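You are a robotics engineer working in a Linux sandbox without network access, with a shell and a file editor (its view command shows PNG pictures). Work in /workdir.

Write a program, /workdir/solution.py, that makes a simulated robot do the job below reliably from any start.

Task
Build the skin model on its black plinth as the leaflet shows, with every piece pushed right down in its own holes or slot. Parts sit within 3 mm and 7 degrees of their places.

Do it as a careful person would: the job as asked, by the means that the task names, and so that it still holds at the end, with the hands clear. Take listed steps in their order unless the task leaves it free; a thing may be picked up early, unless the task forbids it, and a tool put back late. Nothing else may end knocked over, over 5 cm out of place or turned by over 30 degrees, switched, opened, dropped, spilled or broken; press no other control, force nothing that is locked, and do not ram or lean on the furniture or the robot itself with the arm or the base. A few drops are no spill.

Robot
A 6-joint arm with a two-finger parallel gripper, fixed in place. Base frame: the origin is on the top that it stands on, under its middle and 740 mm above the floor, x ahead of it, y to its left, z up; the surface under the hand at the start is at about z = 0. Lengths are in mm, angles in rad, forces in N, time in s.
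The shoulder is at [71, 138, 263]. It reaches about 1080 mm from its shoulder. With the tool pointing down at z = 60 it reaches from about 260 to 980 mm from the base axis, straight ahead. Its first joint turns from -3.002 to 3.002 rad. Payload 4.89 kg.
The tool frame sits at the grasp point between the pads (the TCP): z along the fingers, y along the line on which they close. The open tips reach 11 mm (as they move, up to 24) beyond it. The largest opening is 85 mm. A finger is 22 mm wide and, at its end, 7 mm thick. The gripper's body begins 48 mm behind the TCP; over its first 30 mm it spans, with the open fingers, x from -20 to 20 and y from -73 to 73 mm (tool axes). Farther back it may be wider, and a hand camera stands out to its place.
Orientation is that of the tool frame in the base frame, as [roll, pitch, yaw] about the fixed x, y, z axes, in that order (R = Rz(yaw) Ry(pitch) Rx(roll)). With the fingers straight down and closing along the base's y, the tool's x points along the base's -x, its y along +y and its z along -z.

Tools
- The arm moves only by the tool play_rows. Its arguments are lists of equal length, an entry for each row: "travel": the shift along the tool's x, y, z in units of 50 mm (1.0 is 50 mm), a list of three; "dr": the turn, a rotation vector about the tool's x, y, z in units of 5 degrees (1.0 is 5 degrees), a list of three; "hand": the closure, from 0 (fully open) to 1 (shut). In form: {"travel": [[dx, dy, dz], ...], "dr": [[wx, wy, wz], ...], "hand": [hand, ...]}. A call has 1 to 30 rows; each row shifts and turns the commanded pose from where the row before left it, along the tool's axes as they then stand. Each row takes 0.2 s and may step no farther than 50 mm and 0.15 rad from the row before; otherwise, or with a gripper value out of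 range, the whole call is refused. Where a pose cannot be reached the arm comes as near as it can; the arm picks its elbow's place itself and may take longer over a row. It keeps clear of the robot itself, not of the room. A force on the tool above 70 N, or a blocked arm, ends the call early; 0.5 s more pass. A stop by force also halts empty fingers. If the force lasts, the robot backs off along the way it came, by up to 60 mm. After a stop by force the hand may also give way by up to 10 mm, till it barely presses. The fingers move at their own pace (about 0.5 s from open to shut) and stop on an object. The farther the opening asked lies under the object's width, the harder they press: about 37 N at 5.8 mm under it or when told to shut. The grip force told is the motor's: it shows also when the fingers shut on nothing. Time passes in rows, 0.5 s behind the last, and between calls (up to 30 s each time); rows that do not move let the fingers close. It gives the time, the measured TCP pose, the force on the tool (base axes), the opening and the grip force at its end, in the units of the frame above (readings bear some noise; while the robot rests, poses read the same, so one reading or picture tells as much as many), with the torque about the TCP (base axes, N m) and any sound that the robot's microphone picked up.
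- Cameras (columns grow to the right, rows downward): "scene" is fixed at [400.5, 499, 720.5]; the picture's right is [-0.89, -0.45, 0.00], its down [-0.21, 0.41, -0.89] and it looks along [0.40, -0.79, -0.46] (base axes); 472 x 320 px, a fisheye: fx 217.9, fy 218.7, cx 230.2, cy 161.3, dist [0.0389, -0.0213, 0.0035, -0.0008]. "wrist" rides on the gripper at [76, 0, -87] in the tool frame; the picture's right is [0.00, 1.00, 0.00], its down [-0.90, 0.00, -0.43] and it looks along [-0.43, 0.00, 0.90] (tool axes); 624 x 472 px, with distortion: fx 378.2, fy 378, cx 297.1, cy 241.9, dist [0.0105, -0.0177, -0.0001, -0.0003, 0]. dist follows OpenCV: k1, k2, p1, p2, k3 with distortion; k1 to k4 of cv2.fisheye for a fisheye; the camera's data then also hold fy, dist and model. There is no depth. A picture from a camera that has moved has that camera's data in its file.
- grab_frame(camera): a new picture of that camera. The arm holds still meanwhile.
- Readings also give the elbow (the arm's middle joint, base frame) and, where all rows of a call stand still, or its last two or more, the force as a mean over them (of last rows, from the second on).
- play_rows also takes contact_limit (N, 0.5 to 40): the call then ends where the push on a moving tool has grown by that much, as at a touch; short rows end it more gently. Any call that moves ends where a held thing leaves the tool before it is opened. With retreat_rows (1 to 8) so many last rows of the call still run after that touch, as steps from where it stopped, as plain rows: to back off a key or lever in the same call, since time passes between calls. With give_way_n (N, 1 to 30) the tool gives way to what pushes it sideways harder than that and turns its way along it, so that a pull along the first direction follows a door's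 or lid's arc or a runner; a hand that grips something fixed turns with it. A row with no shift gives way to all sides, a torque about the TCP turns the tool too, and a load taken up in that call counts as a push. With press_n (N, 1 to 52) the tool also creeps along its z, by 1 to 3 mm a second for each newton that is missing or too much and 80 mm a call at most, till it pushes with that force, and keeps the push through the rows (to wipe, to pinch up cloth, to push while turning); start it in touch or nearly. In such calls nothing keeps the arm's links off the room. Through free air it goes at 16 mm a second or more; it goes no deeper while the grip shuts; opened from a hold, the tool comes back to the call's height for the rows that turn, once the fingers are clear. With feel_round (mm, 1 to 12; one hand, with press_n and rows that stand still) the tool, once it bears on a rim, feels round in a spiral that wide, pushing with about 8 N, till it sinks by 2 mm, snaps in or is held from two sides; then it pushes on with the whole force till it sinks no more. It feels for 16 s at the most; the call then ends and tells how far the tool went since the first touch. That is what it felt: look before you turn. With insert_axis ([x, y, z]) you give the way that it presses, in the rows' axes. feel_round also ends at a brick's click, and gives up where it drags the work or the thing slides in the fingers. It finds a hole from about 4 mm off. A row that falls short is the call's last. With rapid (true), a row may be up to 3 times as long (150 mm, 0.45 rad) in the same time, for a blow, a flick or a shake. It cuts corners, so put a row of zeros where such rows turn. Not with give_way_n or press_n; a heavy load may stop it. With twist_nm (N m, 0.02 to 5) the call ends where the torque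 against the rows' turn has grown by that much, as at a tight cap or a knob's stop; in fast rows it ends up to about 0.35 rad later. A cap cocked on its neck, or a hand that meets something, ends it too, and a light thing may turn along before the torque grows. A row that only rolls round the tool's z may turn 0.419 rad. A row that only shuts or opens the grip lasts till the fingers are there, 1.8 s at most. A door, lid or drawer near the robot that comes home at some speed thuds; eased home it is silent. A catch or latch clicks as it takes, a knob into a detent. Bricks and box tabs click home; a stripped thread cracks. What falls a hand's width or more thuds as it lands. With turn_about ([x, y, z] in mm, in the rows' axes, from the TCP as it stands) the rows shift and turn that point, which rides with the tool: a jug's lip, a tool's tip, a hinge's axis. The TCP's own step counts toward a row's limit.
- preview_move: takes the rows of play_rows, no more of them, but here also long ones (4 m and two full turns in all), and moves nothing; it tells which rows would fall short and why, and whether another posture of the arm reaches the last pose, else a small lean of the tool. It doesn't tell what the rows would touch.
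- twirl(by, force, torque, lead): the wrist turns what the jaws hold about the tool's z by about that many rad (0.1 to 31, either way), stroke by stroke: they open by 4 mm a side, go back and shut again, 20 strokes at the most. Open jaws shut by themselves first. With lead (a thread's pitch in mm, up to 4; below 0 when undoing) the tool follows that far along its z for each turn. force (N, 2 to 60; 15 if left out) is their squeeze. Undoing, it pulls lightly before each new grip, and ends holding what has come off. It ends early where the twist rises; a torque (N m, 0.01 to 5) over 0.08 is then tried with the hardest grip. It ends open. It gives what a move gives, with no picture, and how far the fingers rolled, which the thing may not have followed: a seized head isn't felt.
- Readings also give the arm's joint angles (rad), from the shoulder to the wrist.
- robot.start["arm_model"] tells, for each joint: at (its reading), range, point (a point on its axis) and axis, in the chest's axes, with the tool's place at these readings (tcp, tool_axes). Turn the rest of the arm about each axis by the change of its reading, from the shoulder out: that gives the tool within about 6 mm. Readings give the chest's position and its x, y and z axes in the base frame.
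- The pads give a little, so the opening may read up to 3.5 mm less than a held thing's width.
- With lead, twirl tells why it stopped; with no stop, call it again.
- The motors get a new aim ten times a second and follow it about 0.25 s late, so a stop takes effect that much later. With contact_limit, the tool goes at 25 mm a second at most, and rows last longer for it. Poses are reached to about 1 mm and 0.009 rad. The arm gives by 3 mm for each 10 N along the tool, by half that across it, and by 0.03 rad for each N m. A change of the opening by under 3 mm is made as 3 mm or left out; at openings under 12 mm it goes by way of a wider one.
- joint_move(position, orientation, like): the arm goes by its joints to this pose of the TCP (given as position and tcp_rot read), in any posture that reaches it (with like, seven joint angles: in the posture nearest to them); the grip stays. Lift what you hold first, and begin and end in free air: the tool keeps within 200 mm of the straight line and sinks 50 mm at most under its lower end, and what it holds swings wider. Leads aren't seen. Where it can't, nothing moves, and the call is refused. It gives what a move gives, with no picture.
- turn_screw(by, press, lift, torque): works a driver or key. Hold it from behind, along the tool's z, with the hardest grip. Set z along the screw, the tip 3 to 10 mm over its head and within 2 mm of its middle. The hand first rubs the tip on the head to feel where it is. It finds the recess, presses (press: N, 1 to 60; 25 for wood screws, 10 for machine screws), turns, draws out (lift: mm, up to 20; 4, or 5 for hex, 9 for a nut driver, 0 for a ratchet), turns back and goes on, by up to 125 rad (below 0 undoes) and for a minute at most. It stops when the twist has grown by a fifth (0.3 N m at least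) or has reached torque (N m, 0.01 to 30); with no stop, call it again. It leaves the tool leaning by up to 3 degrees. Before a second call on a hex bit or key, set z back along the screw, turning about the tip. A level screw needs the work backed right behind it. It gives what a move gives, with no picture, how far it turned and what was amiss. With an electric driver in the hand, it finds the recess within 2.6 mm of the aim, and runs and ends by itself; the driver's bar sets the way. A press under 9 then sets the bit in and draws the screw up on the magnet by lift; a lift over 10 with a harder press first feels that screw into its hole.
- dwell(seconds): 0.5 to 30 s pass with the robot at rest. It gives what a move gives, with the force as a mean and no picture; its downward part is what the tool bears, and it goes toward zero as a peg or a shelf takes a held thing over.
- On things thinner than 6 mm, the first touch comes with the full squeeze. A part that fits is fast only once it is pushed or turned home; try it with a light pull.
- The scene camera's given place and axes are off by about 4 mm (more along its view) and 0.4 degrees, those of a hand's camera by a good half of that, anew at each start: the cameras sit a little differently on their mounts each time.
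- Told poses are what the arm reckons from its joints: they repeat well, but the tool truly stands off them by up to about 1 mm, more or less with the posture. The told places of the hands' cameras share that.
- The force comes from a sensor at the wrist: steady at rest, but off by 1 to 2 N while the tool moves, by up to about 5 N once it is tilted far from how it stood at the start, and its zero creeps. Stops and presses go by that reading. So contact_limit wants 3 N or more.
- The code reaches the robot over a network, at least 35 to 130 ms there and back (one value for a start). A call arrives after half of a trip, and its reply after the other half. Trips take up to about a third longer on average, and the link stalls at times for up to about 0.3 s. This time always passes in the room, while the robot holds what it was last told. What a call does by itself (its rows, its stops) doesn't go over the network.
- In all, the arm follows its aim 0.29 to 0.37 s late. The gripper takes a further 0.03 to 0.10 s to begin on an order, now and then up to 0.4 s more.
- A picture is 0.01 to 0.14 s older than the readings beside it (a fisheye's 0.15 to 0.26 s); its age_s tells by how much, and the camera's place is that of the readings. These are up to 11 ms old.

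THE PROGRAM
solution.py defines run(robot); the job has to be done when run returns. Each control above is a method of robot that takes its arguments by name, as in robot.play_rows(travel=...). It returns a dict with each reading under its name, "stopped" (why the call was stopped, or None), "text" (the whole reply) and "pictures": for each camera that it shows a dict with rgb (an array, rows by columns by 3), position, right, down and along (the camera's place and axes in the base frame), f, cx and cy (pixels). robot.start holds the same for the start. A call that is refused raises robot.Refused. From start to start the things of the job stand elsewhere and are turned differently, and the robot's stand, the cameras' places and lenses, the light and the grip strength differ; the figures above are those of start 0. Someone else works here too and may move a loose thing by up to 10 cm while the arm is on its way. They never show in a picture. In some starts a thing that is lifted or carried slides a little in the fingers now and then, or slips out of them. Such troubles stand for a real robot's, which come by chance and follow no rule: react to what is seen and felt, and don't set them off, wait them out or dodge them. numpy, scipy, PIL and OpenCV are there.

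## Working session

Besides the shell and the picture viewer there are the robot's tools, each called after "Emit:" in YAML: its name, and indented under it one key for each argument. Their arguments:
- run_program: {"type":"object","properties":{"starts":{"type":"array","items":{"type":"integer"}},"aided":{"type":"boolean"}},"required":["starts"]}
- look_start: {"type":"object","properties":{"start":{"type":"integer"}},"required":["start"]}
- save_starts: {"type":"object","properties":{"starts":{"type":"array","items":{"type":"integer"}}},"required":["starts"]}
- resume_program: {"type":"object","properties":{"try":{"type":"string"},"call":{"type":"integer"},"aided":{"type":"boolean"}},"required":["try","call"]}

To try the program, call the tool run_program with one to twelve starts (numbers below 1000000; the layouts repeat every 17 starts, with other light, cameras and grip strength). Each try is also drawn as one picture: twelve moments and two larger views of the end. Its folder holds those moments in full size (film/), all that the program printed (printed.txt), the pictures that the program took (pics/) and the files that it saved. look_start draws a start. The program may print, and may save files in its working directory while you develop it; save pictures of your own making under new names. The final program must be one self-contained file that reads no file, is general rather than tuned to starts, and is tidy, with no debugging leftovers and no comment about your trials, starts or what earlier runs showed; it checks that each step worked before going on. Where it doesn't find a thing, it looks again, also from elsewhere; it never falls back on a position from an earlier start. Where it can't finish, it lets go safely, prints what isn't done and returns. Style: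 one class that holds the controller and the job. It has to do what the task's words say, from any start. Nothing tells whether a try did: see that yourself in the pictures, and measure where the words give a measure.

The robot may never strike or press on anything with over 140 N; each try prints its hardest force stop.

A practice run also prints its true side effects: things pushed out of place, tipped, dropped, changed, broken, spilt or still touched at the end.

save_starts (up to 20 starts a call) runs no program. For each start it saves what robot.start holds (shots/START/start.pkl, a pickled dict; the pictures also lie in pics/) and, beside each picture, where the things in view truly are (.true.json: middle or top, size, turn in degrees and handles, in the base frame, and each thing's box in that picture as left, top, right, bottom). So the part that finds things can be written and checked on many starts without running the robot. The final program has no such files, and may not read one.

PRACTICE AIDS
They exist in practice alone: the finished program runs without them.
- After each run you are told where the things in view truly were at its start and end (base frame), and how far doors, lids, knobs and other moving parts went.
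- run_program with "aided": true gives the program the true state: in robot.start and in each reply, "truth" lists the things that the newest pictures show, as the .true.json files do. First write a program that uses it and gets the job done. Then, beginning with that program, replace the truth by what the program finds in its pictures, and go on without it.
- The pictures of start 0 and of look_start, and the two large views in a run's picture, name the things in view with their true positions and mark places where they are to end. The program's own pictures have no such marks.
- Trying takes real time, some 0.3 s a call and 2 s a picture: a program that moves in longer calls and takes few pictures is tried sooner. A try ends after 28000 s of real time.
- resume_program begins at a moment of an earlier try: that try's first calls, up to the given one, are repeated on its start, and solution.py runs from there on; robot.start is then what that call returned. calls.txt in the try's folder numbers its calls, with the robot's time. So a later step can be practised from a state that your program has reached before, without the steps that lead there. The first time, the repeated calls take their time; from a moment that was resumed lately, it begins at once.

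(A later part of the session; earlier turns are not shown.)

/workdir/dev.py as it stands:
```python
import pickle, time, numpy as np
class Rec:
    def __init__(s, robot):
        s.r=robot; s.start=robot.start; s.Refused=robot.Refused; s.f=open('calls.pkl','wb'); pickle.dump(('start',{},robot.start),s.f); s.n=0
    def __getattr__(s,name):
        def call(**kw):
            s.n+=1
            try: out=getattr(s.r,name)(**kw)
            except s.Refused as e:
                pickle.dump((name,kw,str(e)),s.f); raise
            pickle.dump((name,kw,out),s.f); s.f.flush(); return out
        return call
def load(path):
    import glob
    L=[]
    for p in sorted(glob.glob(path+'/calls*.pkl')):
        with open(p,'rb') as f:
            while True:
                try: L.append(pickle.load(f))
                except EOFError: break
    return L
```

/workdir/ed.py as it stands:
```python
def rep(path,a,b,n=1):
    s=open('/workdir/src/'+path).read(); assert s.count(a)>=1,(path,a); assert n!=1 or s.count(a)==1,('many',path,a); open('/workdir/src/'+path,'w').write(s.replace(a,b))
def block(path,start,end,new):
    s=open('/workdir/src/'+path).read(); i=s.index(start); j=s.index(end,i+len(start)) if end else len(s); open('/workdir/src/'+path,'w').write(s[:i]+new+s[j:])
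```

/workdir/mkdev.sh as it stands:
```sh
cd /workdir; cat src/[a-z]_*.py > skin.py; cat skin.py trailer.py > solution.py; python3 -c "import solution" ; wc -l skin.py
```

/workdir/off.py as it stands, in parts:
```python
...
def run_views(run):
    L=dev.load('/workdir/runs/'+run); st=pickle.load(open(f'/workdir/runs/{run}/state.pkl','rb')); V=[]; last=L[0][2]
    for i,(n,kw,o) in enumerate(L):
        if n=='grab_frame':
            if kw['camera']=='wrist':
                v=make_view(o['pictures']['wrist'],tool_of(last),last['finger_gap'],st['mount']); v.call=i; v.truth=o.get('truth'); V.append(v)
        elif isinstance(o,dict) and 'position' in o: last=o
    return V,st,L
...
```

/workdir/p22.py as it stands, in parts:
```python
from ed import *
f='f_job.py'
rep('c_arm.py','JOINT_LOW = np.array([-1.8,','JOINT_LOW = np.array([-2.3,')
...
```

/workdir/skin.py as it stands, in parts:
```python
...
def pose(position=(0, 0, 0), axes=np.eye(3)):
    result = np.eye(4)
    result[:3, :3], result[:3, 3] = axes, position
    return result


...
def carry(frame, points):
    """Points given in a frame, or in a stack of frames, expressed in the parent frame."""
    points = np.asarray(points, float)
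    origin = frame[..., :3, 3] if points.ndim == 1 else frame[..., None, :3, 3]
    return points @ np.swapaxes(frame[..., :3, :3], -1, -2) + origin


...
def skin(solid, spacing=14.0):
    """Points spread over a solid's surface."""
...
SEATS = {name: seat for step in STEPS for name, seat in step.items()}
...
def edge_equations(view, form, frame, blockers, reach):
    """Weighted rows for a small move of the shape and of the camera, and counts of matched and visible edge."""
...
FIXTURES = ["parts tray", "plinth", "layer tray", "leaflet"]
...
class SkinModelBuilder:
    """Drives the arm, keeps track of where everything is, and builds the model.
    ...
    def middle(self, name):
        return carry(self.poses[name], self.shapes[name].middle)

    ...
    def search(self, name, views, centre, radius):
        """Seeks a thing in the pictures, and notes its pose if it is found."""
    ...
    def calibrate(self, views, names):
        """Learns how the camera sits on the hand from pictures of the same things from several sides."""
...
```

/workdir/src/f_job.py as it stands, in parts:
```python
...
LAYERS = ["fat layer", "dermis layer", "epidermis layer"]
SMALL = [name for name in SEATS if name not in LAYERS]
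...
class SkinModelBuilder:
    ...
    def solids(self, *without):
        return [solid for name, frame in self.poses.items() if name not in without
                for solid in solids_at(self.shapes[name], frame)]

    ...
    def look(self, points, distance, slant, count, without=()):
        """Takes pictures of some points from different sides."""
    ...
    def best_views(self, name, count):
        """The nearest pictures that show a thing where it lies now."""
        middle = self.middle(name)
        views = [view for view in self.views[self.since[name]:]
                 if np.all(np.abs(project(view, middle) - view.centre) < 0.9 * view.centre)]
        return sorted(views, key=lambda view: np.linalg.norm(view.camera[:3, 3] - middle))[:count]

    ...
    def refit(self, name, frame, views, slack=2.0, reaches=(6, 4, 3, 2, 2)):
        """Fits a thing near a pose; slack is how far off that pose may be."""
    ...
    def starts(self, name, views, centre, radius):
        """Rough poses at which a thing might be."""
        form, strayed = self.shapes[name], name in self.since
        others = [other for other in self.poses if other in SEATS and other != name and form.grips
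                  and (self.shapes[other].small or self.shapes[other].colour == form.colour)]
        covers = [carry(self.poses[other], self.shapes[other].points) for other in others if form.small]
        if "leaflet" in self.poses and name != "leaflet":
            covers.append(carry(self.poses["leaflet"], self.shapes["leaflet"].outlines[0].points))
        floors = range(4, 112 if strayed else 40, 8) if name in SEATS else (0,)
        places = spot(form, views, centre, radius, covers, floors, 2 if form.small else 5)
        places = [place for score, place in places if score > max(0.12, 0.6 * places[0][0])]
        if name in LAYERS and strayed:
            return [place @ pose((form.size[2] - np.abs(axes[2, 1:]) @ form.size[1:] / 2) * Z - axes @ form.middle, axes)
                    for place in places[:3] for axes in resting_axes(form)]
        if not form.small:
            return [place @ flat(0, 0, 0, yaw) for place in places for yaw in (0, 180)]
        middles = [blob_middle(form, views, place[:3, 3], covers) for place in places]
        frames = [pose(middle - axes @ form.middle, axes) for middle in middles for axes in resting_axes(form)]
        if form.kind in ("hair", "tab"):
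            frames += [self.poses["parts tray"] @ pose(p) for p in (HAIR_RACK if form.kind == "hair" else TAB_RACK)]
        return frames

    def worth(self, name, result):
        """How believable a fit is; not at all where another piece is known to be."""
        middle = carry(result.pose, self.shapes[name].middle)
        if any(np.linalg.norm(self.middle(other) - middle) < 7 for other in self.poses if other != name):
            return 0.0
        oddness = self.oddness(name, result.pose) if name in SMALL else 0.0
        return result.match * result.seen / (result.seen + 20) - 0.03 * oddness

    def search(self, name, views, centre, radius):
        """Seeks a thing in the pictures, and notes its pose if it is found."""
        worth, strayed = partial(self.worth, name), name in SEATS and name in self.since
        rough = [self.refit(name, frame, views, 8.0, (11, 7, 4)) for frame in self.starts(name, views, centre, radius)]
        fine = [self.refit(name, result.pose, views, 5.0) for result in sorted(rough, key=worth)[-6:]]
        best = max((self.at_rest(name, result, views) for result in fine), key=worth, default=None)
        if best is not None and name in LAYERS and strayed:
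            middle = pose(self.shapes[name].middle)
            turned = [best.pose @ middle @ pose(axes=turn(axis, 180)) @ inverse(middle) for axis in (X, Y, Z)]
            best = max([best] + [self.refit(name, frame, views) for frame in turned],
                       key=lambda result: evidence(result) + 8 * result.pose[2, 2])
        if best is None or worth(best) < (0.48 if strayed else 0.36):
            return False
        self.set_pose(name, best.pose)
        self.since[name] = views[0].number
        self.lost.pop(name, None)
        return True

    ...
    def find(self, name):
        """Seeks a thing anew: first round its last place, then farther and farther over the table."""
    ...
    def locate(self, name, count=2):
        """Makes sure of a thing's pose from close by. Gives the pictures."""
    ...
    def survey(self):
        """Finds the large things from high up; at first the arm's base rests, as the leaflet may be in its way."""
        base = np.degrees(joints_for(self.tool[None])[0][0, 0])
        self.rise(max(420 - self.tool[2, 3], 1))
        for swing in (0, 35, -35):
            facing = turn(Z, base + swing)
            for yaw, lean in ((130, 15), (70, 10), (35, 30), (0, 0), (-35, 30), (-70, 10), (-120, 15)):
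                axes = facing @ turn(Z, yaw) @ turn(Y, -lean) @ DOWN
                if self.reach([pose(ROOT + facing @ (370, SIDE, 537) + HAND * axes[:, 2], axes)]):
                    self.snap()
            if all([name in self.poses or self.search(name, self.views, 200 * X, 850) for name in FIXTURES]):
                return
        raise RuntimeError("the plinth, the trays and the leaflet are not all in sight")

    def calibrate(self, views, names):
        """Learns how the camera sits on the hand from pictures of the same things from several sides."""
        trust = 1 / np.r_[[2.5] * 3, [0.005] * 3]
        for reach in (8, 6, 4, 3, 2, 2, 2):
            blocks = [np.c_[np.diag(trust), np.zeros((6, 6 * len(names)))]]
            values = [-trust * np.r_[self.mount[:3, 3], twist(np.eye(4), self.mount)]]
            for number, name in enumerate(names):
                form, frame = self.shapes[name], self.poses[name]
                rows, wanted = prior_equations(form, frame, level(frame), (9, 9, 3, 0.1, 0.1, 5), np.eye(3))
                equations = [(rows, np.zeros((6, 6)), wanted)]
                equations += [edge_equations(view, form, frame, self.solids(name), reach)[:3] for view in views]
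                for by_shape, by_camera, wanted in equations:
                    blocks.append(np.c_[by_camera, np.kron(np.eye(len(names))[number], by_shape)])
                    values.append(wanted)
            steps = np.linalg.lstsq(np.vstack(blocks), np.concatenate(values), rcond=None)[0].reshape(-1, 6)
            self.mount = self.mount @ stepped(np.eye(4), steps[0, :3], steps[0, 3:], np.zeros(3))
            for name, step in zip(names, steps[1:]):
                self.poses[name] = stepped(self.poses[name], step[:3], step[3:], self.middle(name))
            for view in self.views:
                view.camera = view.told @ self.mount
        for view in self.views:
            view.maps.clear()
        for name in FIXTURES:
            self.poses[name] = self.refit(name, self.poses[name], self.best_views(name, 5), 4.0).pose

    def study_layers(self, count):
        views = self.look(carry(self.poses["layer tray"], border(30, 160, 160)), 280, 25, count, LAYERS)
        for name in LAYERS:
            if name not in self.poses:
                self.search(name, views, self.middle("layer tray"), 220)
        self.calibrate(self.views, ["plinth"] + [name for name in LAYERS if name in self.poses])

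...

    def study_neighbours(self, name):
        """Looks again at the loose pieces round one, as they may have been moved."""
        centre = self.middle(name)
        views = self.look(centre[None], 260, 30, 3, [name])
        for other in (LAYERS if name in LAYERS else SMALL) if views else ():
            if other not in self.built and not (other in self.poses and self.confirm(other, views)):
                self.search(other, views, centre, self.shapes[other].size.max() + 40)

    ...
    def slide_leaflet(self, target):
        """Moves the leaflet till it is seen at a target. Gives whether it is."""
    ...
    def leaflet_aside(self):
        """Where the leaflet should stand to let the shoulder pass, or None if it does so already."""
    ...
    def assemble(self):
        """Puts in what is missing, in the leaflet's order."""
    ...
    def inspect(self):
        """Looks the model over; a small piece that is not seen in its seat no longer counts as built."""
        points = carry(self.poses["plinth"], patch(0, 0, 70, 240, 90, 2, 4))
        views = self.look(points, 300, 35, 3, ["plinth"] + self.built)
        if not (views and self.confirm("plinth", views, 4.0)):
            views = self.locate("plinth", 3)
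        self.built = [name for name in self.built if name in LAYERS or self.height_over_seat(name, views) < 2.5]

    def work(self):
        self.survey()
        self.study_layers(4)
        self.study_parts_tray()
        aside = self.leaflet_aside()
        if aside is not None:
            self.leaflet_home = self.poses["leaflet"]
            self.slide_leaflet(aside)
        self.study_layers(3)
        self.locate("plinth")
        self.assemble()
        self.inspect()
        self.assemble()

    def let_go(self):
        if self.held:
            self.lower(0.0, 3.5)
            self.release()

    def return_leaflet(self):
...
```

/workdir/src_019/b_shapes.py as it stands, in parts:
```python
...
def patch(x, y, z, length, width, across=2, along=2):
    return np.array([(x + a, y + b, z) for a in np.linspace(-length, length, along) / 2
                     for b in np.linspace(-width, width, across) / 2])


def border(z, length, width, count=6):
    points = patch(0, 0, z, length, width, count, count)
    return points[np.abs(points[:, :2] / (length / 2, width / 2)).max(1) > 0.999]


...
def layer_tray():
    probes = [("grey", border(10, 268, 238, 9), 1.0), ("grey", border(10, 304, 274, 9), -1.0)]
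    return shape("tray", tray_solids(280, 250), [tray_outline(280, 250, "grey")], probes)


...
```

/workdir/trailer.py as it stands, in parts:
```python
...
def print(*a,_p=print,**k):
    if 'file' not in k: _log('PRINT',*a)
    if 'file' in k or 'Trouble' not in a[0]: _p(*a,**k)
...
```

Emit:
run_program:
  starts: [50,45,61,59,56,96,72,69,54]
  aided: true

```text
start 50: the program ran to its end; ended at 20 s after 15 calls; force stops 0; side effects: none; picture: runs/023_start50/film.png
truly, at the start (base frame, mm): skin model plinth middle [416.0, -421.0, 50.0], turned -174.0 degrees; fat layer middle [335.0, -712.0, 19.0], turned 92.0 degrees; dermis layer middle [418.0, -710.0, 24.0], turned 92.0 degrees; epidermis layer middle [501.0, -707.0, 11.0], turned 92.0 degrees; model artery middle [492.0, -90.0, 21.0], turned 90.0 degrees; model vein middle [413.0, 4.0, 6.0], turned -81.0 degrees; model oil gland middle [392.0, 66.0, 8.0], turned 3.0 degrees; model nerve ending middle [516.0, 12.0, 20.0], turned 94.0 degrees; model hair middle [345.0, -200.0, 57.0], turned 90.0 degrees; model hair middle [345.0, -165.0, 57.0], turned 90.0 degrees; model hair middle [345.0, -130.0, 57.0], turned 90.0 degrees; epidermis name tab middle [388.0, -135.0, 22.0], turned 90.0 degrees; dermis name tab middle [388.0, -70.0, 22.0], turned 90.0 degrees; fat name tab middle [388.0, -200.0, 22.0], turned 90.0 degrees; skin model leaflet middle [128.0, -424.0, 133.0], turned 84.0 degrees
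truly, at the end (base frame, mm): skin model plinth middle [416.0, -421.0, 50.0], turned -174.0 degrees; fat layer middle [335.0, -712.0, 19.0], turned 92.0 degrees; dermis layer middle [418.0, -710.0, 24.0], turned 92.0 degrees; epidermis layer middle [501.0, -707.0, 11.0], turned 92.0 degrees; model artery middle [492.0, -90.0, 21.0], turned 90.0 degrees; model vein middle [413.0, 4.0, 6.0], turned -81.0 degrees; model oil gland middle [392.0, 66.0, 8.0], turned 3.0 degrees; model nerve ending middle [516.0, 12.0, 20.0], turned 94.0 degrees; model hair middle [345.0, -200.0, 57.0], turned 90.0 degrees; model hair middle [345.0, -165.0, 57.0], turned 90.0 degrees; model hair middle [345.0, -130.0, 57.0], turned 90.0 degrees; epidermis name tab middle [388.0, -135.0, 22.0], turned 90.0 degrees; dermis name tab middle [388.0, -70.0, 22.0], turned 90.0 degrees; fat name tab middle [388.0, -200.0, 22.0], turned 90.0 degrees

start 45: the program ran to its end; ended at 20 s after 15 calls; force stops 0; side effects: none; picture: runs/023_start45/film.png
truly, at the start (base frame, mm): skin model plinth middle [424.0, -437.0, 50.0], turned -179.0 degrees; fat layer middle [337.0, -691.0, 19.0], turned 84.0 degrees; dermis layer middle [420.0, -700.0, 24.0], turned 84.0 degrees; epidermis layer middle [502.0, -709.0, 11.0], turned 84.0 degrees; model artery middle [419.0, 16.0, 15.0], turned 36.0 degrees; model vein middle [312.0, 30.0, 6.0], turned 130.0 degrees; model hair middle [345.0, -200.0, 57.0], turned 90.0 degrees; fat name tab middle [388.0, -200.0, 22.0], turned 90.0 degrees; skin model leaflet middle [125.0, -472.0, 133.0], turned 98.0 degrees; layer tray middle [420.0, -700.0, 7.0], turned 84.0 degrees
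truly, at the end (base frame, mm): skin model plinth middle [424.0, -437.0, 50.0], turned -179.0 degrees; fat layer middle [337.0, -691.0, 19.0], turned 84.0 degrees; dermis layer middle [420.0, -700.0, 24.0], turned 84.0 degrees; epidermis layer middle [502.0, -709.0, 11.0], turned 84.0 degrees; model artery middle [419.0, 16.0, 15.0], turned 36.0 degrees; model vein middle [312.0, 30.0, 6.0], turned 130.0 degrees

start 61: the program ran to its end; ended at 21 s after 15 calls; force stops 0; side effects: none; picture: runs/023_start61/film.png
truly, at the start (base frame, mm): skin model plinth middle [573.0, -9.0, 50.0], turned 112.0 degrees; fat layer middle [307.0, -168.0, 19.0], turned 46.0 degrees; dermis layer middle [367.0, -226.0, 24.0], turned 46.0 degrees; epidermis layer middle [426.0, -284.0, 11.0], turned 46.0 degrees; model artery middle [849.0, 115.0, 19.0], turned 111.0 degrees; model vein middle [952.0, 216.0, 15.0], turned 176.0 degrees; model hair middle [668.0, 181.0, 57.0], turned 45.0 degrees; model hair middle [693.0, 205.0, 57.0], turned 45.0 degrees; layer tray middle [367.0, -226.0, 7.0], turned 46.0 degrees
truly, at the end (base frame, mm): skin model plinth middle [573.0, -9.0, 50.0], turned 112.0 degrees; fat layer middle [307.0, -168.0, 19.0], turned 46.0 degrees; dermis layer middle [367.0, -226.0, 24.0], turned 46.0 degrees; epidermis layer middle [426.0, -284.0, 11.0], turned 46.0 degrees; model artery middle [849.0, 115.0, 19.0], turned 111.0 degrees; model vein middle [952.0, 216.0, 15.0], turned 176.0 degrees; model hair middle [668.0, 181.0, 57.0], turned 45.0 degrees; model hair middle [693.0, 205.0, 57.0], turned 45.0 degrees

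start 59: the program ran to its end; ended at 48 s after 30 calls; force stops 0; side effects: none; picture: runs/023_start59/film.png
truly, at the start (base frame, mm): skin model plinth middle [531.0, 72.0, 50.0], turned -54.0 degrees; fat layer middle [240.0, -89.0, 19.0], turned 47.0 degrees; dermis layer middle [300.0, -145.0, 24.0], turned 47.0 degrees; epidermis layer middle [361.0, -202.0, 11.0], turned 47.0 degrees; model artery middle [875.0, 304.0, 15.0], turned -13.0 degrees; model vein middle [725.0, 373.0, 17.0], turned 142.0 degrees; model sweat gland middle [733.0, 177.0, 23.0], turned -171.0 degrees; model mole middle [660.0, 147.0, 17.0], turned 58.0 degrees; model oil gland middle [724.0, 294.0, 20.0], turned 132.0 degrees; model nerve ending middle [675.0, 337.0, 24.0], turned 58.0 degrees; model hair middle [597.0, 251.0, 57.0], turned 45.0 degrees; model hair middle [622.0, 276.0, 57.0], turned 45.0 degrees; model hair middle [647.0, 301.0, 57.0], turned 45.0 degrees; epidermis name tab middle [674.0, 267.0, 22.0], turned 45.0 degrees; dermis name tab middle [718.0, 314.0, 22.0], turned 45.0 degrees; fat name tab middle [628.0, 221.0, 22.0], turned 45.0 degrees
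truly, at the end (base frame, mm): skin model plinth middle [531.0, 72.0, 50.0], turned -54.0 degrees; fat layer middle [240.0, -89.0, 19.0], turned 47.0 degrees; dermis layer middle [300.0, -145.0, 24.0], turned 47.0 degrees; epidermis layer middle [361.0, -202.0, 11.0], turned 47.0 degrees; model artery middle [875.0, 304.0, 15.0], turned -13.0 degrees; model vein middle [725.0, 373.0, 17.0], turned 142.0 degrees; model sweat gland middle [733.0, 177.0, 23.0], turned -171.0 degrees; model mole middle [660.0, 147.0, 17.0], turned 58.0 degrees; model oil gland middle [724.0, 294.0, 20.0], turned 132.0 degrees; model nerve ending middle [675.0, 337.0, 24.0], turned 58.0 degrees; model hair middle [597.0, 251.0, 57.0], turned 45.0 degrees; model hair middle [622.0, 276.0, 57.0], turned 45.0 degrees; model hair middle [647.0, 301.0, 57.0], turned 45.0 degrees; epidermis name tab middle [674.0, 267.0, 22.0], turned 45.0 degrees; dermis name tab middle [718.0, 314.0, 22.0], turned 45.0 degrees; fat name tab middle [628.0, 221.0, 22.0], turned 45.0 degrees

start 56: the program ran to its end; ended at 24 s after 15 calls; force stops 0; side effects: none; picture: runs/023_start56/film.png
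truly, at the start (base frame, mm): skin model plinth middle [407.0, -438.0, 50.0], turned -170.0 degrees; fat layer middle [333.0, -723.0, 19.0], turned 91.0 degrees; dermis layer middle [416.0, -721.0, 24.0], turned 91.0 degrees; epidermis layer middle [499.0, -719.0, 11.0], turned 91.0 degrees; model artery middle [474.0, -104.0, 21.0], turned -12.0 degrees; model vein middle [442.0, 26.0, 15.0], turned 70.0 degrees; model sweat gland middle [518.0, -209.0, 23.0], turned 139.0 degrees; model mole middle [472.0, -219.0, 17.0], turned -63.0 degrees; model oil gland middle [361.0, -91.0, 22.0], turned -104.0 degrees; model nerve ending middle [435.0, -59.0, 26.0], turned 90.0 degrees; model hair middle [345.0, -200.0, 57.0], turned 90.0 degrees; model hair middle [345.0, -165.0, 57.0], turned 90.0 degrees; model hair middle [345.0, -130.0, 57.0], turned 90.0 degrees; epidermis name tab middle [388.0, -135.0, 22.0], turned 90.0 degrees; dermis name tab middle [388.0, -70.0, 22.0], turned 90.0 degrees; fat name tab middle [388.0, -200.0, 22.0], turned 90.0 degrees
truly, at the end (base frame, mm): skin model plinth middle [407.0, -438.0, 50.0], turned -170.0 degrees; fat layer middle [333.0, -723.0, 19.0], turned 91.0 degrees; dermis layer middle [416.0, -721.0, 24.0], turned 91.0 degrees; epidermis layer middle [499.0, -719.0, 11.0], turned 91.0 degrees; model artery middle [474.0, -104.0, 21.0], turned -12.0 degrees; model vein middle [442.0, 26.0, 15.0], turned 70.0 degrees; model sweat gland middle [518.0, -209.0, 23.0], turned 139.0 degrees; model mole middle [472.0, -219.0, 17.0], turned -63.0 degrees; model oil gland middle [361.0, -91.0, 22.0], turned -104.0 degrees; model nerve ending middle [435.0, -59.0, 26.0], turned 90.0 degrees; model hair middle [345.0,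 -200.0, 57.0], turned 90.0 degrees; model hair middle [345.0, -165.0, 57.0], turned 90.0 degrees; model hair middle [345.0, -130.0, 57.0], turned 90.0 degrees; epidermis name tab middle [388.0, -135.0, 22.0], turned 90.0 degrees; dermis name tab middle [388.0, -70.0, 22.0], turned 90.0 degrees; fat name tab middle [388.0, -200.0, 22.0], turned 90.0 degrees

start 96: the program ran to its end; ended at 23 s after 15 calls; force stops 0; side effects: none; picture: runs/023_start96/film.png
truly, at the start (base frame, mm): skin model plinth middle [424.0, -437.0, 50.0], turned -179.0 degrees; fat layer middle [337.0, -691.0, 19.0], turned 84.0 degrees; dermis layer middle [420.0, -700.0, 24.0], turned 84.0 degrees; epidermis layer middle [502.0, -709.0, 11.0], turned 84.0 degrees; model artery middle [419.0, 16.0, 15.0], turned 36.0 degrees; model vein middle [312.0, 30.0, 6.0], turned 130.0 degrees; model sweat gland middle [500.0, -149.0, 23.0], turned 80.0 degrees; model mole middle [494.0, -188.0, 17.0], turned -75.0 degrees; model oil gland middle [484.0, 13.0, 8.0], turned 180.0 degrees; model nerve ending middle [522.0, 32.0, 20.0], turned 129.0 degrees; model hair middle [345.0, -200.0, 57.0], turned 90.0 degrees; model hair middle [345.0, -165.0, 57.0], turned 90.0 degrees; model hair middle [345.0, -130.0, 57.0], turned 90.0 degrees; epidermis name tab middle [388.0, -135.0, 22.0], turned 90.0 degrees; dermis name tab middle [388.0, -70.0, 22.0], turned 90.0 degrees; fat name tab middle [388.0, -200.0, 22.0], turned 90.0 degrees
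truly, at the end (base frame, mm): skin model plinth middle [424.0, -437.0, 50.0], turned -179.0 degrees; fat layer middle [337.0, -691.0, 19.0], turned 84.0 degrees; dermis layer middle [420.0, -700.0, 24.0], turned 84.0 degrees; epidermis layer middle [502.0, -709.0, 11.0], turned 84.0 degrees; model artery middle [419.0, 16.0, 15.0], turned 36.0 degrees; model vein middle [312.0, 30.0, 6.0], turned 130.0 degrees; model sweat gland middle [500.0, -149.0, 23.0], turned 80.0 degrees; model mole middle [494.0, -188.0, 17.0], turned -75.0 degrees; model hair middle [345.0, -200.0, 57.0], turned 90.0 degrees; model hair middle [345.0, -165.0, 57.0], turned 90.0 degrees; model hair middle [345.0, -130.0, 57.0], turned 90.0 degrees; epidermis name tab middle [388.0, -135.0, 22.0], turned 90.0 degrees; dermis name tab middle [388.0, -70.0, 22.0], turned 90.0 degrees; fat name tab middle [388.0, -200.0, 22.0], turned 90.0 degrees

start 72: the program ran to its end; ended at 20 s after 15 calls; force stops 0; side effects: none; picture: runs/023_start72/film.png
truly, at the start (base frame, mm): skin model plinth middle [560.0, -40.0, 50.0], turned 122.0 degrees; fat layer middle [293.0, -188.0, 19.0], turned 48.0 degrees; dermis layer middle [355.0, -244.0, 24.0], turned 48.0 degrees; epidermis layer middle [417.0, -299.0, 11.0], turned 48.0 degrees; model artery middle [930.0, 236.0, 15.0], turned 133.0 degrees; model vein middle [863.0, 278.0, 6.0], turned 144.0 degrees; model sweat gland middle [814.0, 108.0, 12.0], turned 39.0 degrees; model mole middle [776.0, 82.0, 17.0], turned -176.0 degrees; epidermis name tab middle [745.0, 196.0, 22.0], turned 45.0 degrees; dermis name tab middle [791.0, 242.0, 22.0], turned 45.0 degrees; fat name tab middle [699.0, 150.0,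 22.0], turned 45.0 degrees; layer tray middle [355.0, -244.0, 7.0], turned 48.0 degrees
truly, at the end (base frame, mm): skin model plinth middle [560.0, -40.0, 50.0], turned 122.0 degrees; fat layer middle [293.0, -188.0, 19.0], turned 48.0 degrees; dermis layer middle [355.0, -244.0, 24.0], turned 48.0 degrees; epidermis layer middle [417.0, -299.0, 11.0], turned 48.0 degrees; model artery middle [930.0, 236.0, 15.0], turned 133.0 degrees; model vein middle [863.0, 278.0, 6.0], turned 144.0 degrees; epidermis name tab middle [745.0, 196.0, 22.0], turned 45.0 degrees; dermis name tab middle [791.0, 242.0, 22.0], turned 45.0 degrees; fat name tab middle [699.0, 150.0, 22.0], turned 45.0 degrees

start 69: the program ran to its end; ended at 22 s after 15 calls; force stops 0; side effects: none; picture: runs/023_start69/film.png
truly, at the start (base frame, mm): skin model plinth middle [532.0, 10.0, 50.0], turned 127.0 degrees; fat layer middle [268.0, -128.0, 19.0], turned 41.0 degrees; dermis layer middle [322.0, -190.0, 24.0], turned 41.0 degrees; epidermis layer middle [377.0, -253.0, 11.0], turned 41.0 degrees; model artery middle [815.0, 190.0, 21.0], turned 45.0 degrees; model vein middle [853.0, 319.0, 15.0], turned 24.0 degrees; model sweat gland middle [774.0, 119.0, 23.0], turned -13.0 degrees; model mole middle [784.0, 158.0, 17.0], turned 92.0 degrees; model oil gland middle [660.0, 331.0, 8.0], turned -135.0 degrees; model nerve ending middle [747.0, 343.0, 24.0], turned -141.0 degrees; model hair middle [633.0, 216.0, 57.0], turned 45.0 degrees; dermis name tab middle [755.0, 277.0, 22.0], turned 45.0 degrees; fat name tab middle [663.0, 185.0, 22.0], turned 45.0 degrees; skin model leaflet middle [322.0, 219.0, 133.0], turned 41.0 degrees
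truly, at the end (base frame, mm): skin model plinth middle [532.0, 10.0, 50.0], turned 127.0 degrees; fat layer middle [268.0, -128.0, 19.0], turned 41.0 degrees; dermis layer middle [322.0, -190.0, 24.0], turned 41.0 degrees; epidermis layer middle [377.0, -253.0, 11.0], turned 41.0 degrees; model artery middle [815.0, 190.0, 21.0], turned 45.0 degrees; model vein middle [853.0, 319.0, 15.0], turned 24.0 degrees; model sweat gland middle [774.0, 119.0, 23.0], turned -13.0 degrees; model mole middle [784.0, 158.0, 17.0], turned 92.0 degrees; model oil gland middle [660.0, 331.0, 8.0], turned -135.0 degrees; model hair middle [633.0, 216.0, 57.0], turned 45.0 degrees; model hair middle [658.0, 240.0, 57.0], turned 45.0 degrees; model hair middle [682.0, 265.0, 57.0], turned 45.0 degrees; epidermis name tab middle [709.0, 231.0, 22.0], turned 45.0 degrees; dermis name tab middle [755.0, 277.0, 22.0], turned 45.0 degrees; fat name tab middle [663.0, 185.0, 22.0], turned 45.0 degrees

start 54: the program ran to its end; ended at 21 s after 15 calls; force stops 0; side effects: none; picture: runs/023_start54/film.png
truly, at the start (base frame, mm): skin model plinth middle [561.0, -4.0, 50.0], turned 132.0 degrees; fat layer middle [342.0, -121.0, 19.0], turned 46.0 degrees; dermis layer middle [402.0, -178.0, 24.0], turned 46.0 degrees; epidermis layer middle [502.0, -186.0, 11.0], turned 35.0 degrees; model artery middle [805.0, 325.0, 6.0], turned -166.0 degrees; model vein middle [883.0, 287.0, 15.0], turned -119.0 degrees; model sweat gland middle [820.0, 103.0, 23.0], turned -32.0 degrees; model mole middle [766.0, 81.0, 17.0], turned 119.0 degrees; model oil gland middle [822.0, 183.0, 24.0], turned 147.0 degrees; model nerve ending middle [921.0, 230.0, 20.0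], turned -170.0 degrees; epidermis name tab middle [739.0, 199.0, 22.0], turned 44.0 degrees; dermis name tab middle [785.0, 244.0, 22.0], turned 44.0 degrees; fat name tab middle [692.0, 153.0, 22.0], turned 44.0 degrees; layer tray middle [402.0, -178.0, 7.0], turned 46.0 degrees
truly, at the end (base frame, mm): skin model plinth middle [561.0, -4.0, 50.0], turned 132.0 degrees; fat layer middle [342.0, -121.0, 19.0], turned 46.0 degrees; dermis layer middle [402.0, -178.0, 24.0], turned 46.0 degrees; epidermis layer middle [502.0, -186.0, 11.0], turned 35.0 degrees; model artery middle [805.0, 325.0, 6.0], turned -166.0 degrees; model vein middle [883.0, 287.0, 15.0], turned -119.0 degrees; model nerve ending middle [921.0, 230.0, 20.0], turned -170.0 degrees; epidermis name tab middle [739.0, 199.0, 22.0], turned 44.0 degrees; dermis name tab middle [785.0, 244.0, 22.0], turned 44.0 degrees; fat name tab middle [692.0, 153.0, 22.0], turned 44.0 degrees
```

```bash
cd /workdir && ls runs | grep "^02[123]" | tr '\n' ' '; cat > t50.py <<'EOF'
from off import *
import sys,skin
for run in sys.argv[1:]:
    V,st,L=run_views(run); T={}
    for v in V:
        for t in v.truth or []: T[t['name']]=t
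    class R: start=L[0][2]
    b=SkinModelBuilder(R); b.views=V[:7]
    for k,v in enumerate(V): v.number=k
    out=[]
    for n,tn in zip(FIXTURES,('model parts tray','skin model plinth','layer tray','skin model leaflet')):
        W=[]; w0=SkinModelBuilder.worth
        def w(n,r): W.append((w0(b,n,r),carry(r.pose,b.shapes[n].middle),r)); return W[-1][0]
        b.worth=w; ok=b.search(n,b.views,200*X,850); t=T.get(tn); c=np.array(t['centre'][:2]) if t else np.full(2,np.nan)
        good=[x for x in W if np.linalg.norm(x[1][:2]-c)<25]; bad=[x[0] for x in W if not np.linalg.norm(x[1][:2]-c)<25]
        g=max(good,key=lambda x:x[0]) if good else None
        out.append(f"{n}:{int(ok)} {g[0] if g else 0:.2f}/{max(bad,default=0):.2f} e{np.linalg.norm(b.middle(n)[:2]-c) if ok else 0:.0f} n{g[2].seen if g else 0:.0f}")
    print(run[4:],' | '.join(out),flush=True)
EOF
(python3 t50.py 023_start50 023_start45 023_start61 023_start59 > o50.txt 2>&1 &); python3 t50.py 023_start56 023_start96 023_start72 023_start69 023_start54; cat o50.txt; grep -h "search\|END" runs/023_start59/dev.txt
```

```text
023_start45 023_start50 023_start54 023_start56 023_start59 023_start61 023_start69 023_start72 023_start96 start56 parts tray:1 0.00/0.47 enan n0 | plinth:1 0.48/0.25 e4 n489 | layer tray:1 0.00/0.43 enan n0 | leaflet:1 0.00/0.60 enan n0
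start96 parts tray:1 0.00/0.67 enan n0 | plinth:1 0.67/0.28 e1 n582 | layer tray:1 0.00/0.63 enan n0 | leaflet:1 0.00/0.63 enan n0
start72 parts tray:1 0.00/0.52 enan n0 | plinth:1 0.47/0.17 e5 n489 | layer tray:1 0.00/0.53 enan n0 | leaflet:1 0.00/0.46 enan n0
start69 parts tray:1 0.00/0.39 enan n0 | plinth:1 0.59/0.40 e5 n499 | layer tray:1 0.00/0.57 enan n0 | leaflet:1 0.00/0.39 enan n0
start54 parts tray:1 0.00/0.62 enan n0 | plinth:1 0.84/0.26 e0 n452 | layer tray:1 0.00/0.71 enan n0 | leaflet:1 0.00/0.78 enan n0
start50 parts tray:1 0.00/0.52 enan n0 | plinth:1 0.72/0.40 e1 n511 | layer tray:1 0.00/0.70 enan n0 | leaflet:1 0.00/0.61 enan n0
start45 parts tray:1 0.00/0.49 enan n0 | plinth:1 0.70/0.39 e1 n510 | layer tray:1 0.00/0.74 enan n0 | leaflet:1 0.00/0.65 enan n0
start61 parts tray:1 0.00/0.42 enan n0 | plinth:1 0.46/0.14 e5 n441 | layer tray:1 0.00/0.45 enan n0 | leaflet:1 0.00/0.55 enan n0
start59 parts tray:1 0.00/0.55 enan n0 | plinth:1 0.60/0.31 e5 n433 | layer tray:0 0.00/0.35 e0 n0 | leaflet:0 0.00/0.12 e0 n0
[15] search parts tray True [704.6 257.6  18.1] yaw 46.1 tilt 0.0 best 0.57 
[15] search plinth True [530.7  76.5  49.4] yaw -53.3 tilt 0.0 best 0.63 
[15] search layer tray False  best 0.38 
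[15] search leaflet False  best 0.13 
[30] search layer tray True [ 301.2 -144.1    6.8] yaw -132.2 tilt 0.0 best 0.42 
[30] search leaflet True [369.8 342.6 132.5] yaw 54.8 tilt 0.0 best 0.58 
[30] END real 51 cpu 8 {'play_rows': 28, 'grab_frame': 10} robot 47.5 00:12:24
```

```bash
cd /workdir && cat > t51.py <<'EOF'
from off import *
import sys,skin
spot0=skin.spot
for run in sys.argv[1:]:
    V,st,L=run_views(run)
    class R: start=L[0][2]
    for k,v in enumerate(V): v.number=k
    out=[]
    for n in FIXTURES:
        b=SkinModelBuilder(R); b.views=V[:7]; c=st['poses'][n][:2,3]
        def sp(form,views,centre,radius,covers,floors,count):
            P=[p for p in spot0(form,views,centre,radius,covers,floors,120) if np.linalg.norm(p[1][:2,3]-c)>220][:5]; S.append(P[0][0]); return P
        S=[]; skin.spot=sp; W=[]; w0=SkinModelBuilder.worth
        def w(n,r): W.append((w0(b,n,r),r)); return W[-1][0]
        b.worth=w; ok=b.search(n,b.views,200*X,850); g=max(W,key=lambda x:x[0]) if W else None
        true=spot0(b.shapes[n],b.views,200*X,850,[],(0,),1)[0][0]
        out.append(f"{n}: false {g[0] if g else 0:.2f} n{g[1].seen if g else 0:.0f} spot {S[0]:.2f}/{true:.2f}")
    print(run[4:],' | '.join(out),flush=True)
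EOF
(python3 t51.py 023_start50 023_start45 023_start61 023_start59 > o50.txt 2>&1 &); python3 t51.py 023_start56 023_start96 023_start72 023_start69 023_start54; cat o50.txt
```

```text
start56 parts tray: false 0.02 n691 spot 0.21/0.78 | plinth: false 0.23 n222 spot 0.66/0.96 | layer tray: false 0.41 n250 spot 0.48/0.48 | leaflet: false 0.23 n115 spot 0.69/0.85
start96 parts tray: false 0.05 n975 spot 0.23/0.91 | plinth: false 0.30 n451 spot 0.82/0.97 | layer tray: false 0.30 n145 spot 0.53/0.67 | leaflet: false 0.05 n89 spot 0.69/0.76
start72 parts tray: false 0.05 n788 spot 0.23/0.81 | plinth: false 0.17 n456 spot 0.85/0.98 | layer tray: false 0.50 n232 spot 0.70/0.70 | leaflet: false 0.31 n97 spot 0.80/0.80
start69 parts tray: false 0.07 n886 spot 0.20/0.90 | plinth: false 0.40 n300 spot 0.77/0.97 | layer tray: false 0.32 n231 spot 0.50/0.79 | leaflet: false 0.13 n95 spot 0.69/0.71
start54 parts tray: false 0.07 n851 spot 0.23/0.85 | plinth: false 0.26 n468 spot 0.87/1.00 | layer tray: false 0.39 n112 spot 0.55/0.91 | leaflet: false 0.26 n61 spot 0.70/0.75
start50 parts tray: false 0.09 n120 spot 0.25/0.92 | plinth: false 0.33 n571 spot 0.77/0.99 | layer tray: false 0.36 n232 spot 0.57/0.77 | leaflet: false 0.24 n77 spot 0.72/0.75
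start45 parts tray: false 0.09 n825 spot 0.23/0.92 | plinth: false 0.33 n530 spot 0.79/1.00 | layer tray: false 0.36 n239 spot 0.54/0.83 | leaflet: false 0.10 n88 spot 0.77/0.79
start61 parts tray: false 0.06 n677 spot 0.21/0.80 | plinth: false 0.18 n119 spot 0.89/0.94 | layer tray: false 0.41 n214 spot 0.69/0.69 | leaflet: false 0.12 n104 spot 0.67/0.68
start59 parts tray: false 0.08 n564 spot 0.22/0.68 | plinth: false 0.21 n509 spot 0.90/0.94 | layer tray: false 0.39 n215 spot 0.59/0.59 | leaflet: false 0.12 n175 spot 0.76/0.76
```

```bash
cd /workdir && cat > t51.py <<'EOF'
from off import *
import sys,skin
spot0=skin.spot
for run in sys.argv[1:]:
    V,st,L=run_views(run)
    class R: start=L[0][2]
    for k,v in enumerate(V): v.number=k
    out=[]; b=SkinModelBuilder(R); b.views=V[:7]; w0=SkinModelBuilder.worth
    for n in FIXTURES:
        c=st['poses'][n][:2,3]
        def sp(form,views,centre,radius,covers,floors,count):
            A=spot0(form,views,centre,radius,covers,floors,120); far=[np.linalg.norm(p[1][:2,3]-c) for p in A]; S.append(next((k for k,d in enumerate(far) if d<30),-1))
            return [p for p,d in zip(A,far) if d>220][:5]
        S=[]; skin.spot=sp; W=[]
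        def w(n,r): W.append((w0(b,n,r),r)); return W[-1][0]
        b.worth=w; ok=b.search(n,b.views,200*X,850); g=max(W,key=lambda x:x[0]); b.poses.pop(n,None)
        skin.spot=spot0; W=[]; ok=b.search(n,b.views,200*X,850); t=max(W,key=lambda x:x[0])
        out.append(f"{n[:6]}: {t[0]:.2f}{'' if np.linalg.norm(t[1].pose[:2,3]-c)<20 else '!'} rank {S[0]} false {g[0]:.2f} at {g[1].pose[:2,3].astype(int)}")
        if ok:
            F=skin.FIXTURES[:]; skin.FIXTURES[:]=list(b.poses); b.calibrate(b.views,list(b.poses)); skin.FIXTURES[:]=F
    print(run[9:],' | '.join(out),np.round(b.mount[:3,3],1),flush=True)
EOF
sed -i 's/    for n in FIXTURES:/    for n in list(FIXTURES):/' t51.py
(python3 t51.py 023_start50 023_start45 023_start61 023_start59 > o50.txt 2>&1 &); python3 t51.py 023_start56 023_start96 023_start72 023_start69 023_start54; cat o50.txt
```

```text
56 parts : 0.47 rank 0 false 0.02 at [226 -63] | plinth: 0.62 rank 0 false 0.23 at [ 483 -717] | layer : 0.56 rank 0 false 0.42 at [ 398 -376] | leafle: 0.78 rank 0 false 0.25 at [ 30 635] [ 0.3  0.9 -2.1]
96 parts : 0.67 rank 0 false 0.05 at [ 560 -288] | plinth: 0.79 rank 0 false 0.31 at [ 426 -702] | layer : 0.82 rank 0 false 0.43 at [ 424 -375] | leafle: 0.77 rank 0 false 0.17 at [593 402] [ 0.5 -0.2 -0.7]
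72 parts : 0.52 rank 0 false 0.05 at [556 110] | plinth: 0.75 rank 0 false 0.20 at [-168  731] | layer : 0.66! rank 10 false 0.66 at [ 353 -243] | leafle: 0.61 rank 1 false 0.15 at [  21 -750] [ 4.3 -0.7  2. ]
69 parts : 0.39 rank 0 false 0.07 at [498 166] | plinth: 0.76 rank 0 false 0.44 at [ 358 -229] | layer : 0.60 rank 0 false 0.41 at [483 -27] | leafle: 0.82 rank 0 false 0.30 at [-676  846] [ 0.4 -0.7  1.9]
54 parts : 0.62 rank 0 false 0.07 at [536 214] | plinth: 0.91 rank 0 false 0.24 at [ 355 -135] | layer : 0.79 rank 0 false 0.50 at [-408 -677] | leafle: 0.82 rank 0 false 0.35 at [ 47 852] [-0.6  0.2  0.7]
50 parts : 0.52 rank 0 false 0.09 at [-156  325] | plinth: 0.91 rank 0 false 0.37 at [ 483 -707] | layer : 0.78 rank 0 false 0.44 at [ 412 -358] | leafle: 0.73 rank 1 false 0.23 at [-331  332] [ 0.2 -1.2  2.7]
45 parts : 0.49 rank 0 false 0.09 at [ 330 -333] | plinth: 0.85 rank 0 false 0.35 at [ 441 -697] | layer : 0.80 rank 0 false 0.42 at [ 422 -374] | leafle: 0.87 rank 0 false 0.19 at [-397  402] [-0.2  0.4 -2.9]
61 parts : 0.42 rank 0 false 0.06 at [547  94] | plinth: 0.64 rank 0 false 0.24 at [ 372 -228] | layer : 0.65! rank 2 false 0.65 at [ 366 -225] | leafle: 0.77 rank 0 false 0.08 at [ 29 330] [0.3 1.8 2. ]
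59 parts : 0.55 rank 0 false 0.08 at [482 176] | plinth: 0.82 rank 0 false 0.22 at [ 345 -188] | layer : 0.56 rank 0 false 0.42 at [-358 -788] | leafle: 0.20! rank 13 false 0.20 at [ -69 -748] [-0.6 -2.5 -0.3]
```

```bash
cd /workdir && cat > p23.py <<'EOF'
from ed import *
f='f_job.py'
rep(f,'''            if all([name in self.poses or self.search(name, self.views, 200 * X, 850) for name in FIXTURES]):
                return
''','''            for name in FIXTURES:
                if name not in self.poses and self.search(name, self.views, 350 * X, 900):
                    self.calibrate(list(self.poses))
            if len(self.poses) == len(FIXTURES):
                return
''')
rep(f,'def calibrate(self, views, names):','def calibrate(self, names):')
rep(f,"equations += [edge_equations(view, form, frame, self.solids(name), reach)[:3] for view in views]","equations += [edge_equations(view, form, frame, self.solids(name), reach)[:3] for view in self.views]")
rep(f,'''        for name in FIXTURES:
            self.poses[name] = self.refit(name, self.poses[name], self.best_views(name, 5), 4.0).pose
''','''        for name in filter(self.poses.__contains__, FIXTURES):
            self.poses[name] = self.refit(name, self.poses[name], self.best_views(name, 5), 4.0).pose
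''')
rep(f,'self.calibrate(self.views, ["plinth"]','self.calibrate(["plinth"]')
rep(f,'''        if best is None or worth(best) < (0.48 if strayed else 0.36):''','''        least = 0.25 if name == "parts tray" else 0.48 if strayed or name in FIXTURES else 0.36
        if best is None or worth(best) < least:''')
rep(f,'2 if form.small else 5)','2 if form.small else 7)')
rep('b_shapes.py','''    probes = [("grey", border(10, 268, 238, 9), 1.0), ("grey", border(10, 304, 274, 9), -1.0)]
''','''    probes = [("grey", border(10, 268, 238, 9), 1.0), ("grey", border(10, 304, 274, 9), -1.0)]
    probes += [(colour, patch(0, 0, 10, 240, 210, 8, 6), 2.0) for colour in ("yellow", "pink")]
''')
EOF
python3 p23.py; sh mkdev.sh; cat > t52.py <<'EOF'
from off import *
import sys,skin
for run in sys.argv[1:]:
    V,st,L=run_views(run); t0=time.time()
    class R: start=L[0][2]
    for k,v in enumerate(V): v.number=k
    out=[]; b=SkinModelBuilder(R); b.views=V[:7]; w0=SkinModelBuilder.worth
    if run<'023': b.views=V[:4]
    for v in V: v.camera=v.told
    for n in FIXTURES:
        W=[]
        def w(n,r): W.append((w0(b,n,r),r)); return W[-1][0]
        b.worth=w; ok=b.search(n,b.views,350*X,900); t=max(W,key=lambda x:x[0]); f=max([x[0] for x in W if np.linalg.norm((x[1].pose-t[1].pose)[:2,3])>60],default=0)
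        out.append(f"{n[:6]}: {int(ok)} {t[0]:.2f}/{f:.2f} {t[1].pose[:2,3].astype(int)}")
        if ok: b.calibrate(list(b.poses))
    print(run[9:],' | '.join(out),np.round(b.mount[:3,3],1),round(time.time()-t0),flush=True)
EOF
(python3 t52.py 023_start50 023_start45 023_start61 023_start59 > o50.txt 2>&1 &); python3 t52.py 023_start56 023_start96 023_start72 023_start69 023_start54; cat o50.txt
```

```text
1690 skin.py
56 parts : 1 0.47/0.14 [ 420 -129] | plinth: 1 0.63/0.31 [ 409 -435] | layer : 1 0.67/0.42 [ 401 -714] | leafle: 1 0.82/0.26 [ 120 -437] [ 0.9  0.6 -3.2] 8
96 parts : 1 0.67/0.00 [ 419 -130] | plinth: 1 0.79/0.30 [ 424 -436] | layer : 1 0.81/0.27 [ 420 -699] | leafle: 1 0.77/0.07 [ 125 -475] [ 0.5 -0.2 -0.7] 7
72 parts : 1 0.51/0.17 [774 177] | plinth: 1 0.75/0.15 [558 -40] | layer : 1 0.63/0.21 [ 353 -243] | leafle: 0 0.41/0.14 [426 240] [ 2.9 -0.6  2.9] 6
69 parts : 1 0.39/0.00 [735 209] | plinth: 1 0.76/0.43 [529  12] | layer : 1 0.61/0.29 [ 326 -192] | leafle: 1 0.82/0.10 [322 218] [ 0.4 -0.7  1.9] 7
54 parts : 1 0.63/0.00 [764 178] | plinth: 1 0.91/0.46 [560  -4] | layer : 1 0.78/0.13 [ 401 -178] | leafle: 1 0.84/0.38 [389 219] [-0.6  0.2  0.7] 6
50 parts : 1 0.52/0.00 [ 424 -130] | plinth: 1 0.91/0.48 [ 418 -419] | layer : 1 0.77/0.35 [ 419 -712] | leafle: 1 0.75/0.24 [ 130 -424] [ 0.2 -1.2  2.6] 8
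45 parts : 1 0.50/0.00 [ 422 -130] | plinth: 1 0.85/0.47 [ 422 -436] | layer : 1 0.81/0.34 [ 416 -698] | leafle: 1 0.87/0.16 [ 125 -471] [-0.2  0.3 -2.8] 7
61 parts : 1 0.43/0.00 [773 180] | plinth: 1 0.64/0.19 [570  -8] | layer : 1 0.66/0.33 [ 366 -225] | leafle: 1 0.77/0.12 [430 254] [0.3 1.8 2. ] 7
59 parts : 1 0.55/0.04 [704 257] | plinth: 1 0.82/0.43 [530  72] | layer : 1 0.56/0.27 [ 299 -143] | leafle: 0 0.13/0.10 [ -63 -733] [-0.6 -2.4 -0.5] 6
```

```bash
cd /workdir && cat > p24.py <<'EOF'
from ed import *
f='f_job.py'
block(f,'    def study_layers(','    def study_neighbours(','''    def study_tray(self, tray, names, distance, count):
        """Takes a closer look at a tray and seeks the pieces in and round it."""
        views = self.look(carry(self.poses[tray], border(25, 180, 180)), distance, 25, count, [tray])
        for name in [tray] + names if views else []:
            self.search(name, views, self.middle(tray), 40 if name == tray else 300)

''')
block(f,'    def work(','    def let_go(','''    def work(self):
        self.survey()
        self.locate("leaflet")
        aside = self.leaflet_aside()
        if aside is not None:
            self.leaflet_home = self.poses["leaflet"]
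            self.slide_leaflet(aside)
        self.study_tray("layer tray", LAYERS, 300, 6)
        self.calibrate(["plinth"] + [name for name in LAYERS if name in self.poses])
        self.study_tray("parts tray", SMALL[::-1], 400, 4)
        for name in SEATS:
            if name not in self.poses:
                self.find(name)
        self.locate("plinth")
        self.assemble()
        self.inspect()
        self.assemble()

''')
EOF
python3 p24.py; sh mkdev.sh; sed -n '/def find/,/def read_print/p' src/f_job.py; sed -n '/def calibrate/,/def study_tray/p' src/f_job.py
```

```text
1687 skin.py
    def find(self, name):
        """Seeks a thing anew: first round its last place, then farther and farther over the table."""
        known = name if name in self.poses else "parts tray" if name in SMALL else "plinth"
        centre = self.lost.get(name, self.middle(known) * (1, 1, 0))
        if not self.held:
            self.set_gap(OPEN)
        ring = [centre + turn(Z, yaw) @ X * 280 for yaw in range(0, 360, 60)]
        for spot_at in [centre, centre] + ring + [self.middle(other) * (1, 1, 0) for other in FIXTURES[:3]]:
            views = self.look((spot_at + 20 * Z)[None], 380, 22, 3, [name])
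            if views and self.search(name, views, spot_at, 220):
                return
        raise LookupError(f"the {name} is nowhere to be seen")

    def locate(self, name, count=2):
        """Makes sure of a thing's pose from close by. Gives the pictures."""
        form = self.shapes[name]
        for _ in range(4):
            if name in self.poses and name not in self.lost:
                points = carry(self.poses[name], np.vstack([part.points for part in form.outlines]))
                views = self.look(points, 200 + 0.4 * form.size.max(), 38 if form.small else 25, count, [name])
                if views and self.confirm(name, views, 2.0 if name in SEATS else 4.0):
                    return views
            self.find(name)
            if name == "epidermis layer":
                self.read_print(name)
        raise RuntimeError(f"the {name} cannot be made out")

    def read_print(self, name):
    def calibrate(self, names):
        """Learns how the camera sits on the hand from pictures of the same things from several sides."""
        trust = 1 / np.r_[[2.5] * 3, [0.005] * 3]
        for reach in (8, 6, 4, 3, 2, 2, 2):
            blocks = [np.c_[np.diag(trust), np.zeros((6, 6 * len(names)))]]
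            values = [-trust * np.r_[self.mount[:3, 3], twist(np.eye(4), self.mount)]]
            for number, name in enumerate(names):
                form, frame = self.shapes[name], self.poses[name]
                rows, wanted = prior_equations(form, frame, level(frame), (9, 9, 3, 0.1, 0.1, 5), np.eye(3))
                equations = [(rows, np.zeros((6, 6)), wanted)]
                equations += [edge_equations(view, form, frame, self.solids(name), reach)[:3] for view in self.views]
                for by_shape, by_camera, wanted in equations:
                    blocks.append(np.c_[by_camera, np.kron(np.eye(len(names))[number], by_shape)])
                    values.append(wanted)
            steps = np.linalg.lstsq(np.vstack(blocks), np.concatenate(values), rcond=None)[0].reshape(-1, 6)
            self.mount = self.mount @ stepped(np.eye(4), steps[0, :3], steps[0, 3:], np.zeros(3))
            for name, step in zip(names, steps[1:]):
                self.poses[name] = stepped(self.poses[name], step[:3], step[3:], self.middle(name))
            for view in self.views:
                view.camera = view.told @ self.mount
        for view in self.views:
            view.maps.clear()
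        for name in filter(self.poses.__contains__, FIXTURES):
            self.poses[name] = self.refit(name, self.poses[name], self.best_views(name, 5), 4.0).pose

    def study_tray(self, tray, names, distance, count):
```

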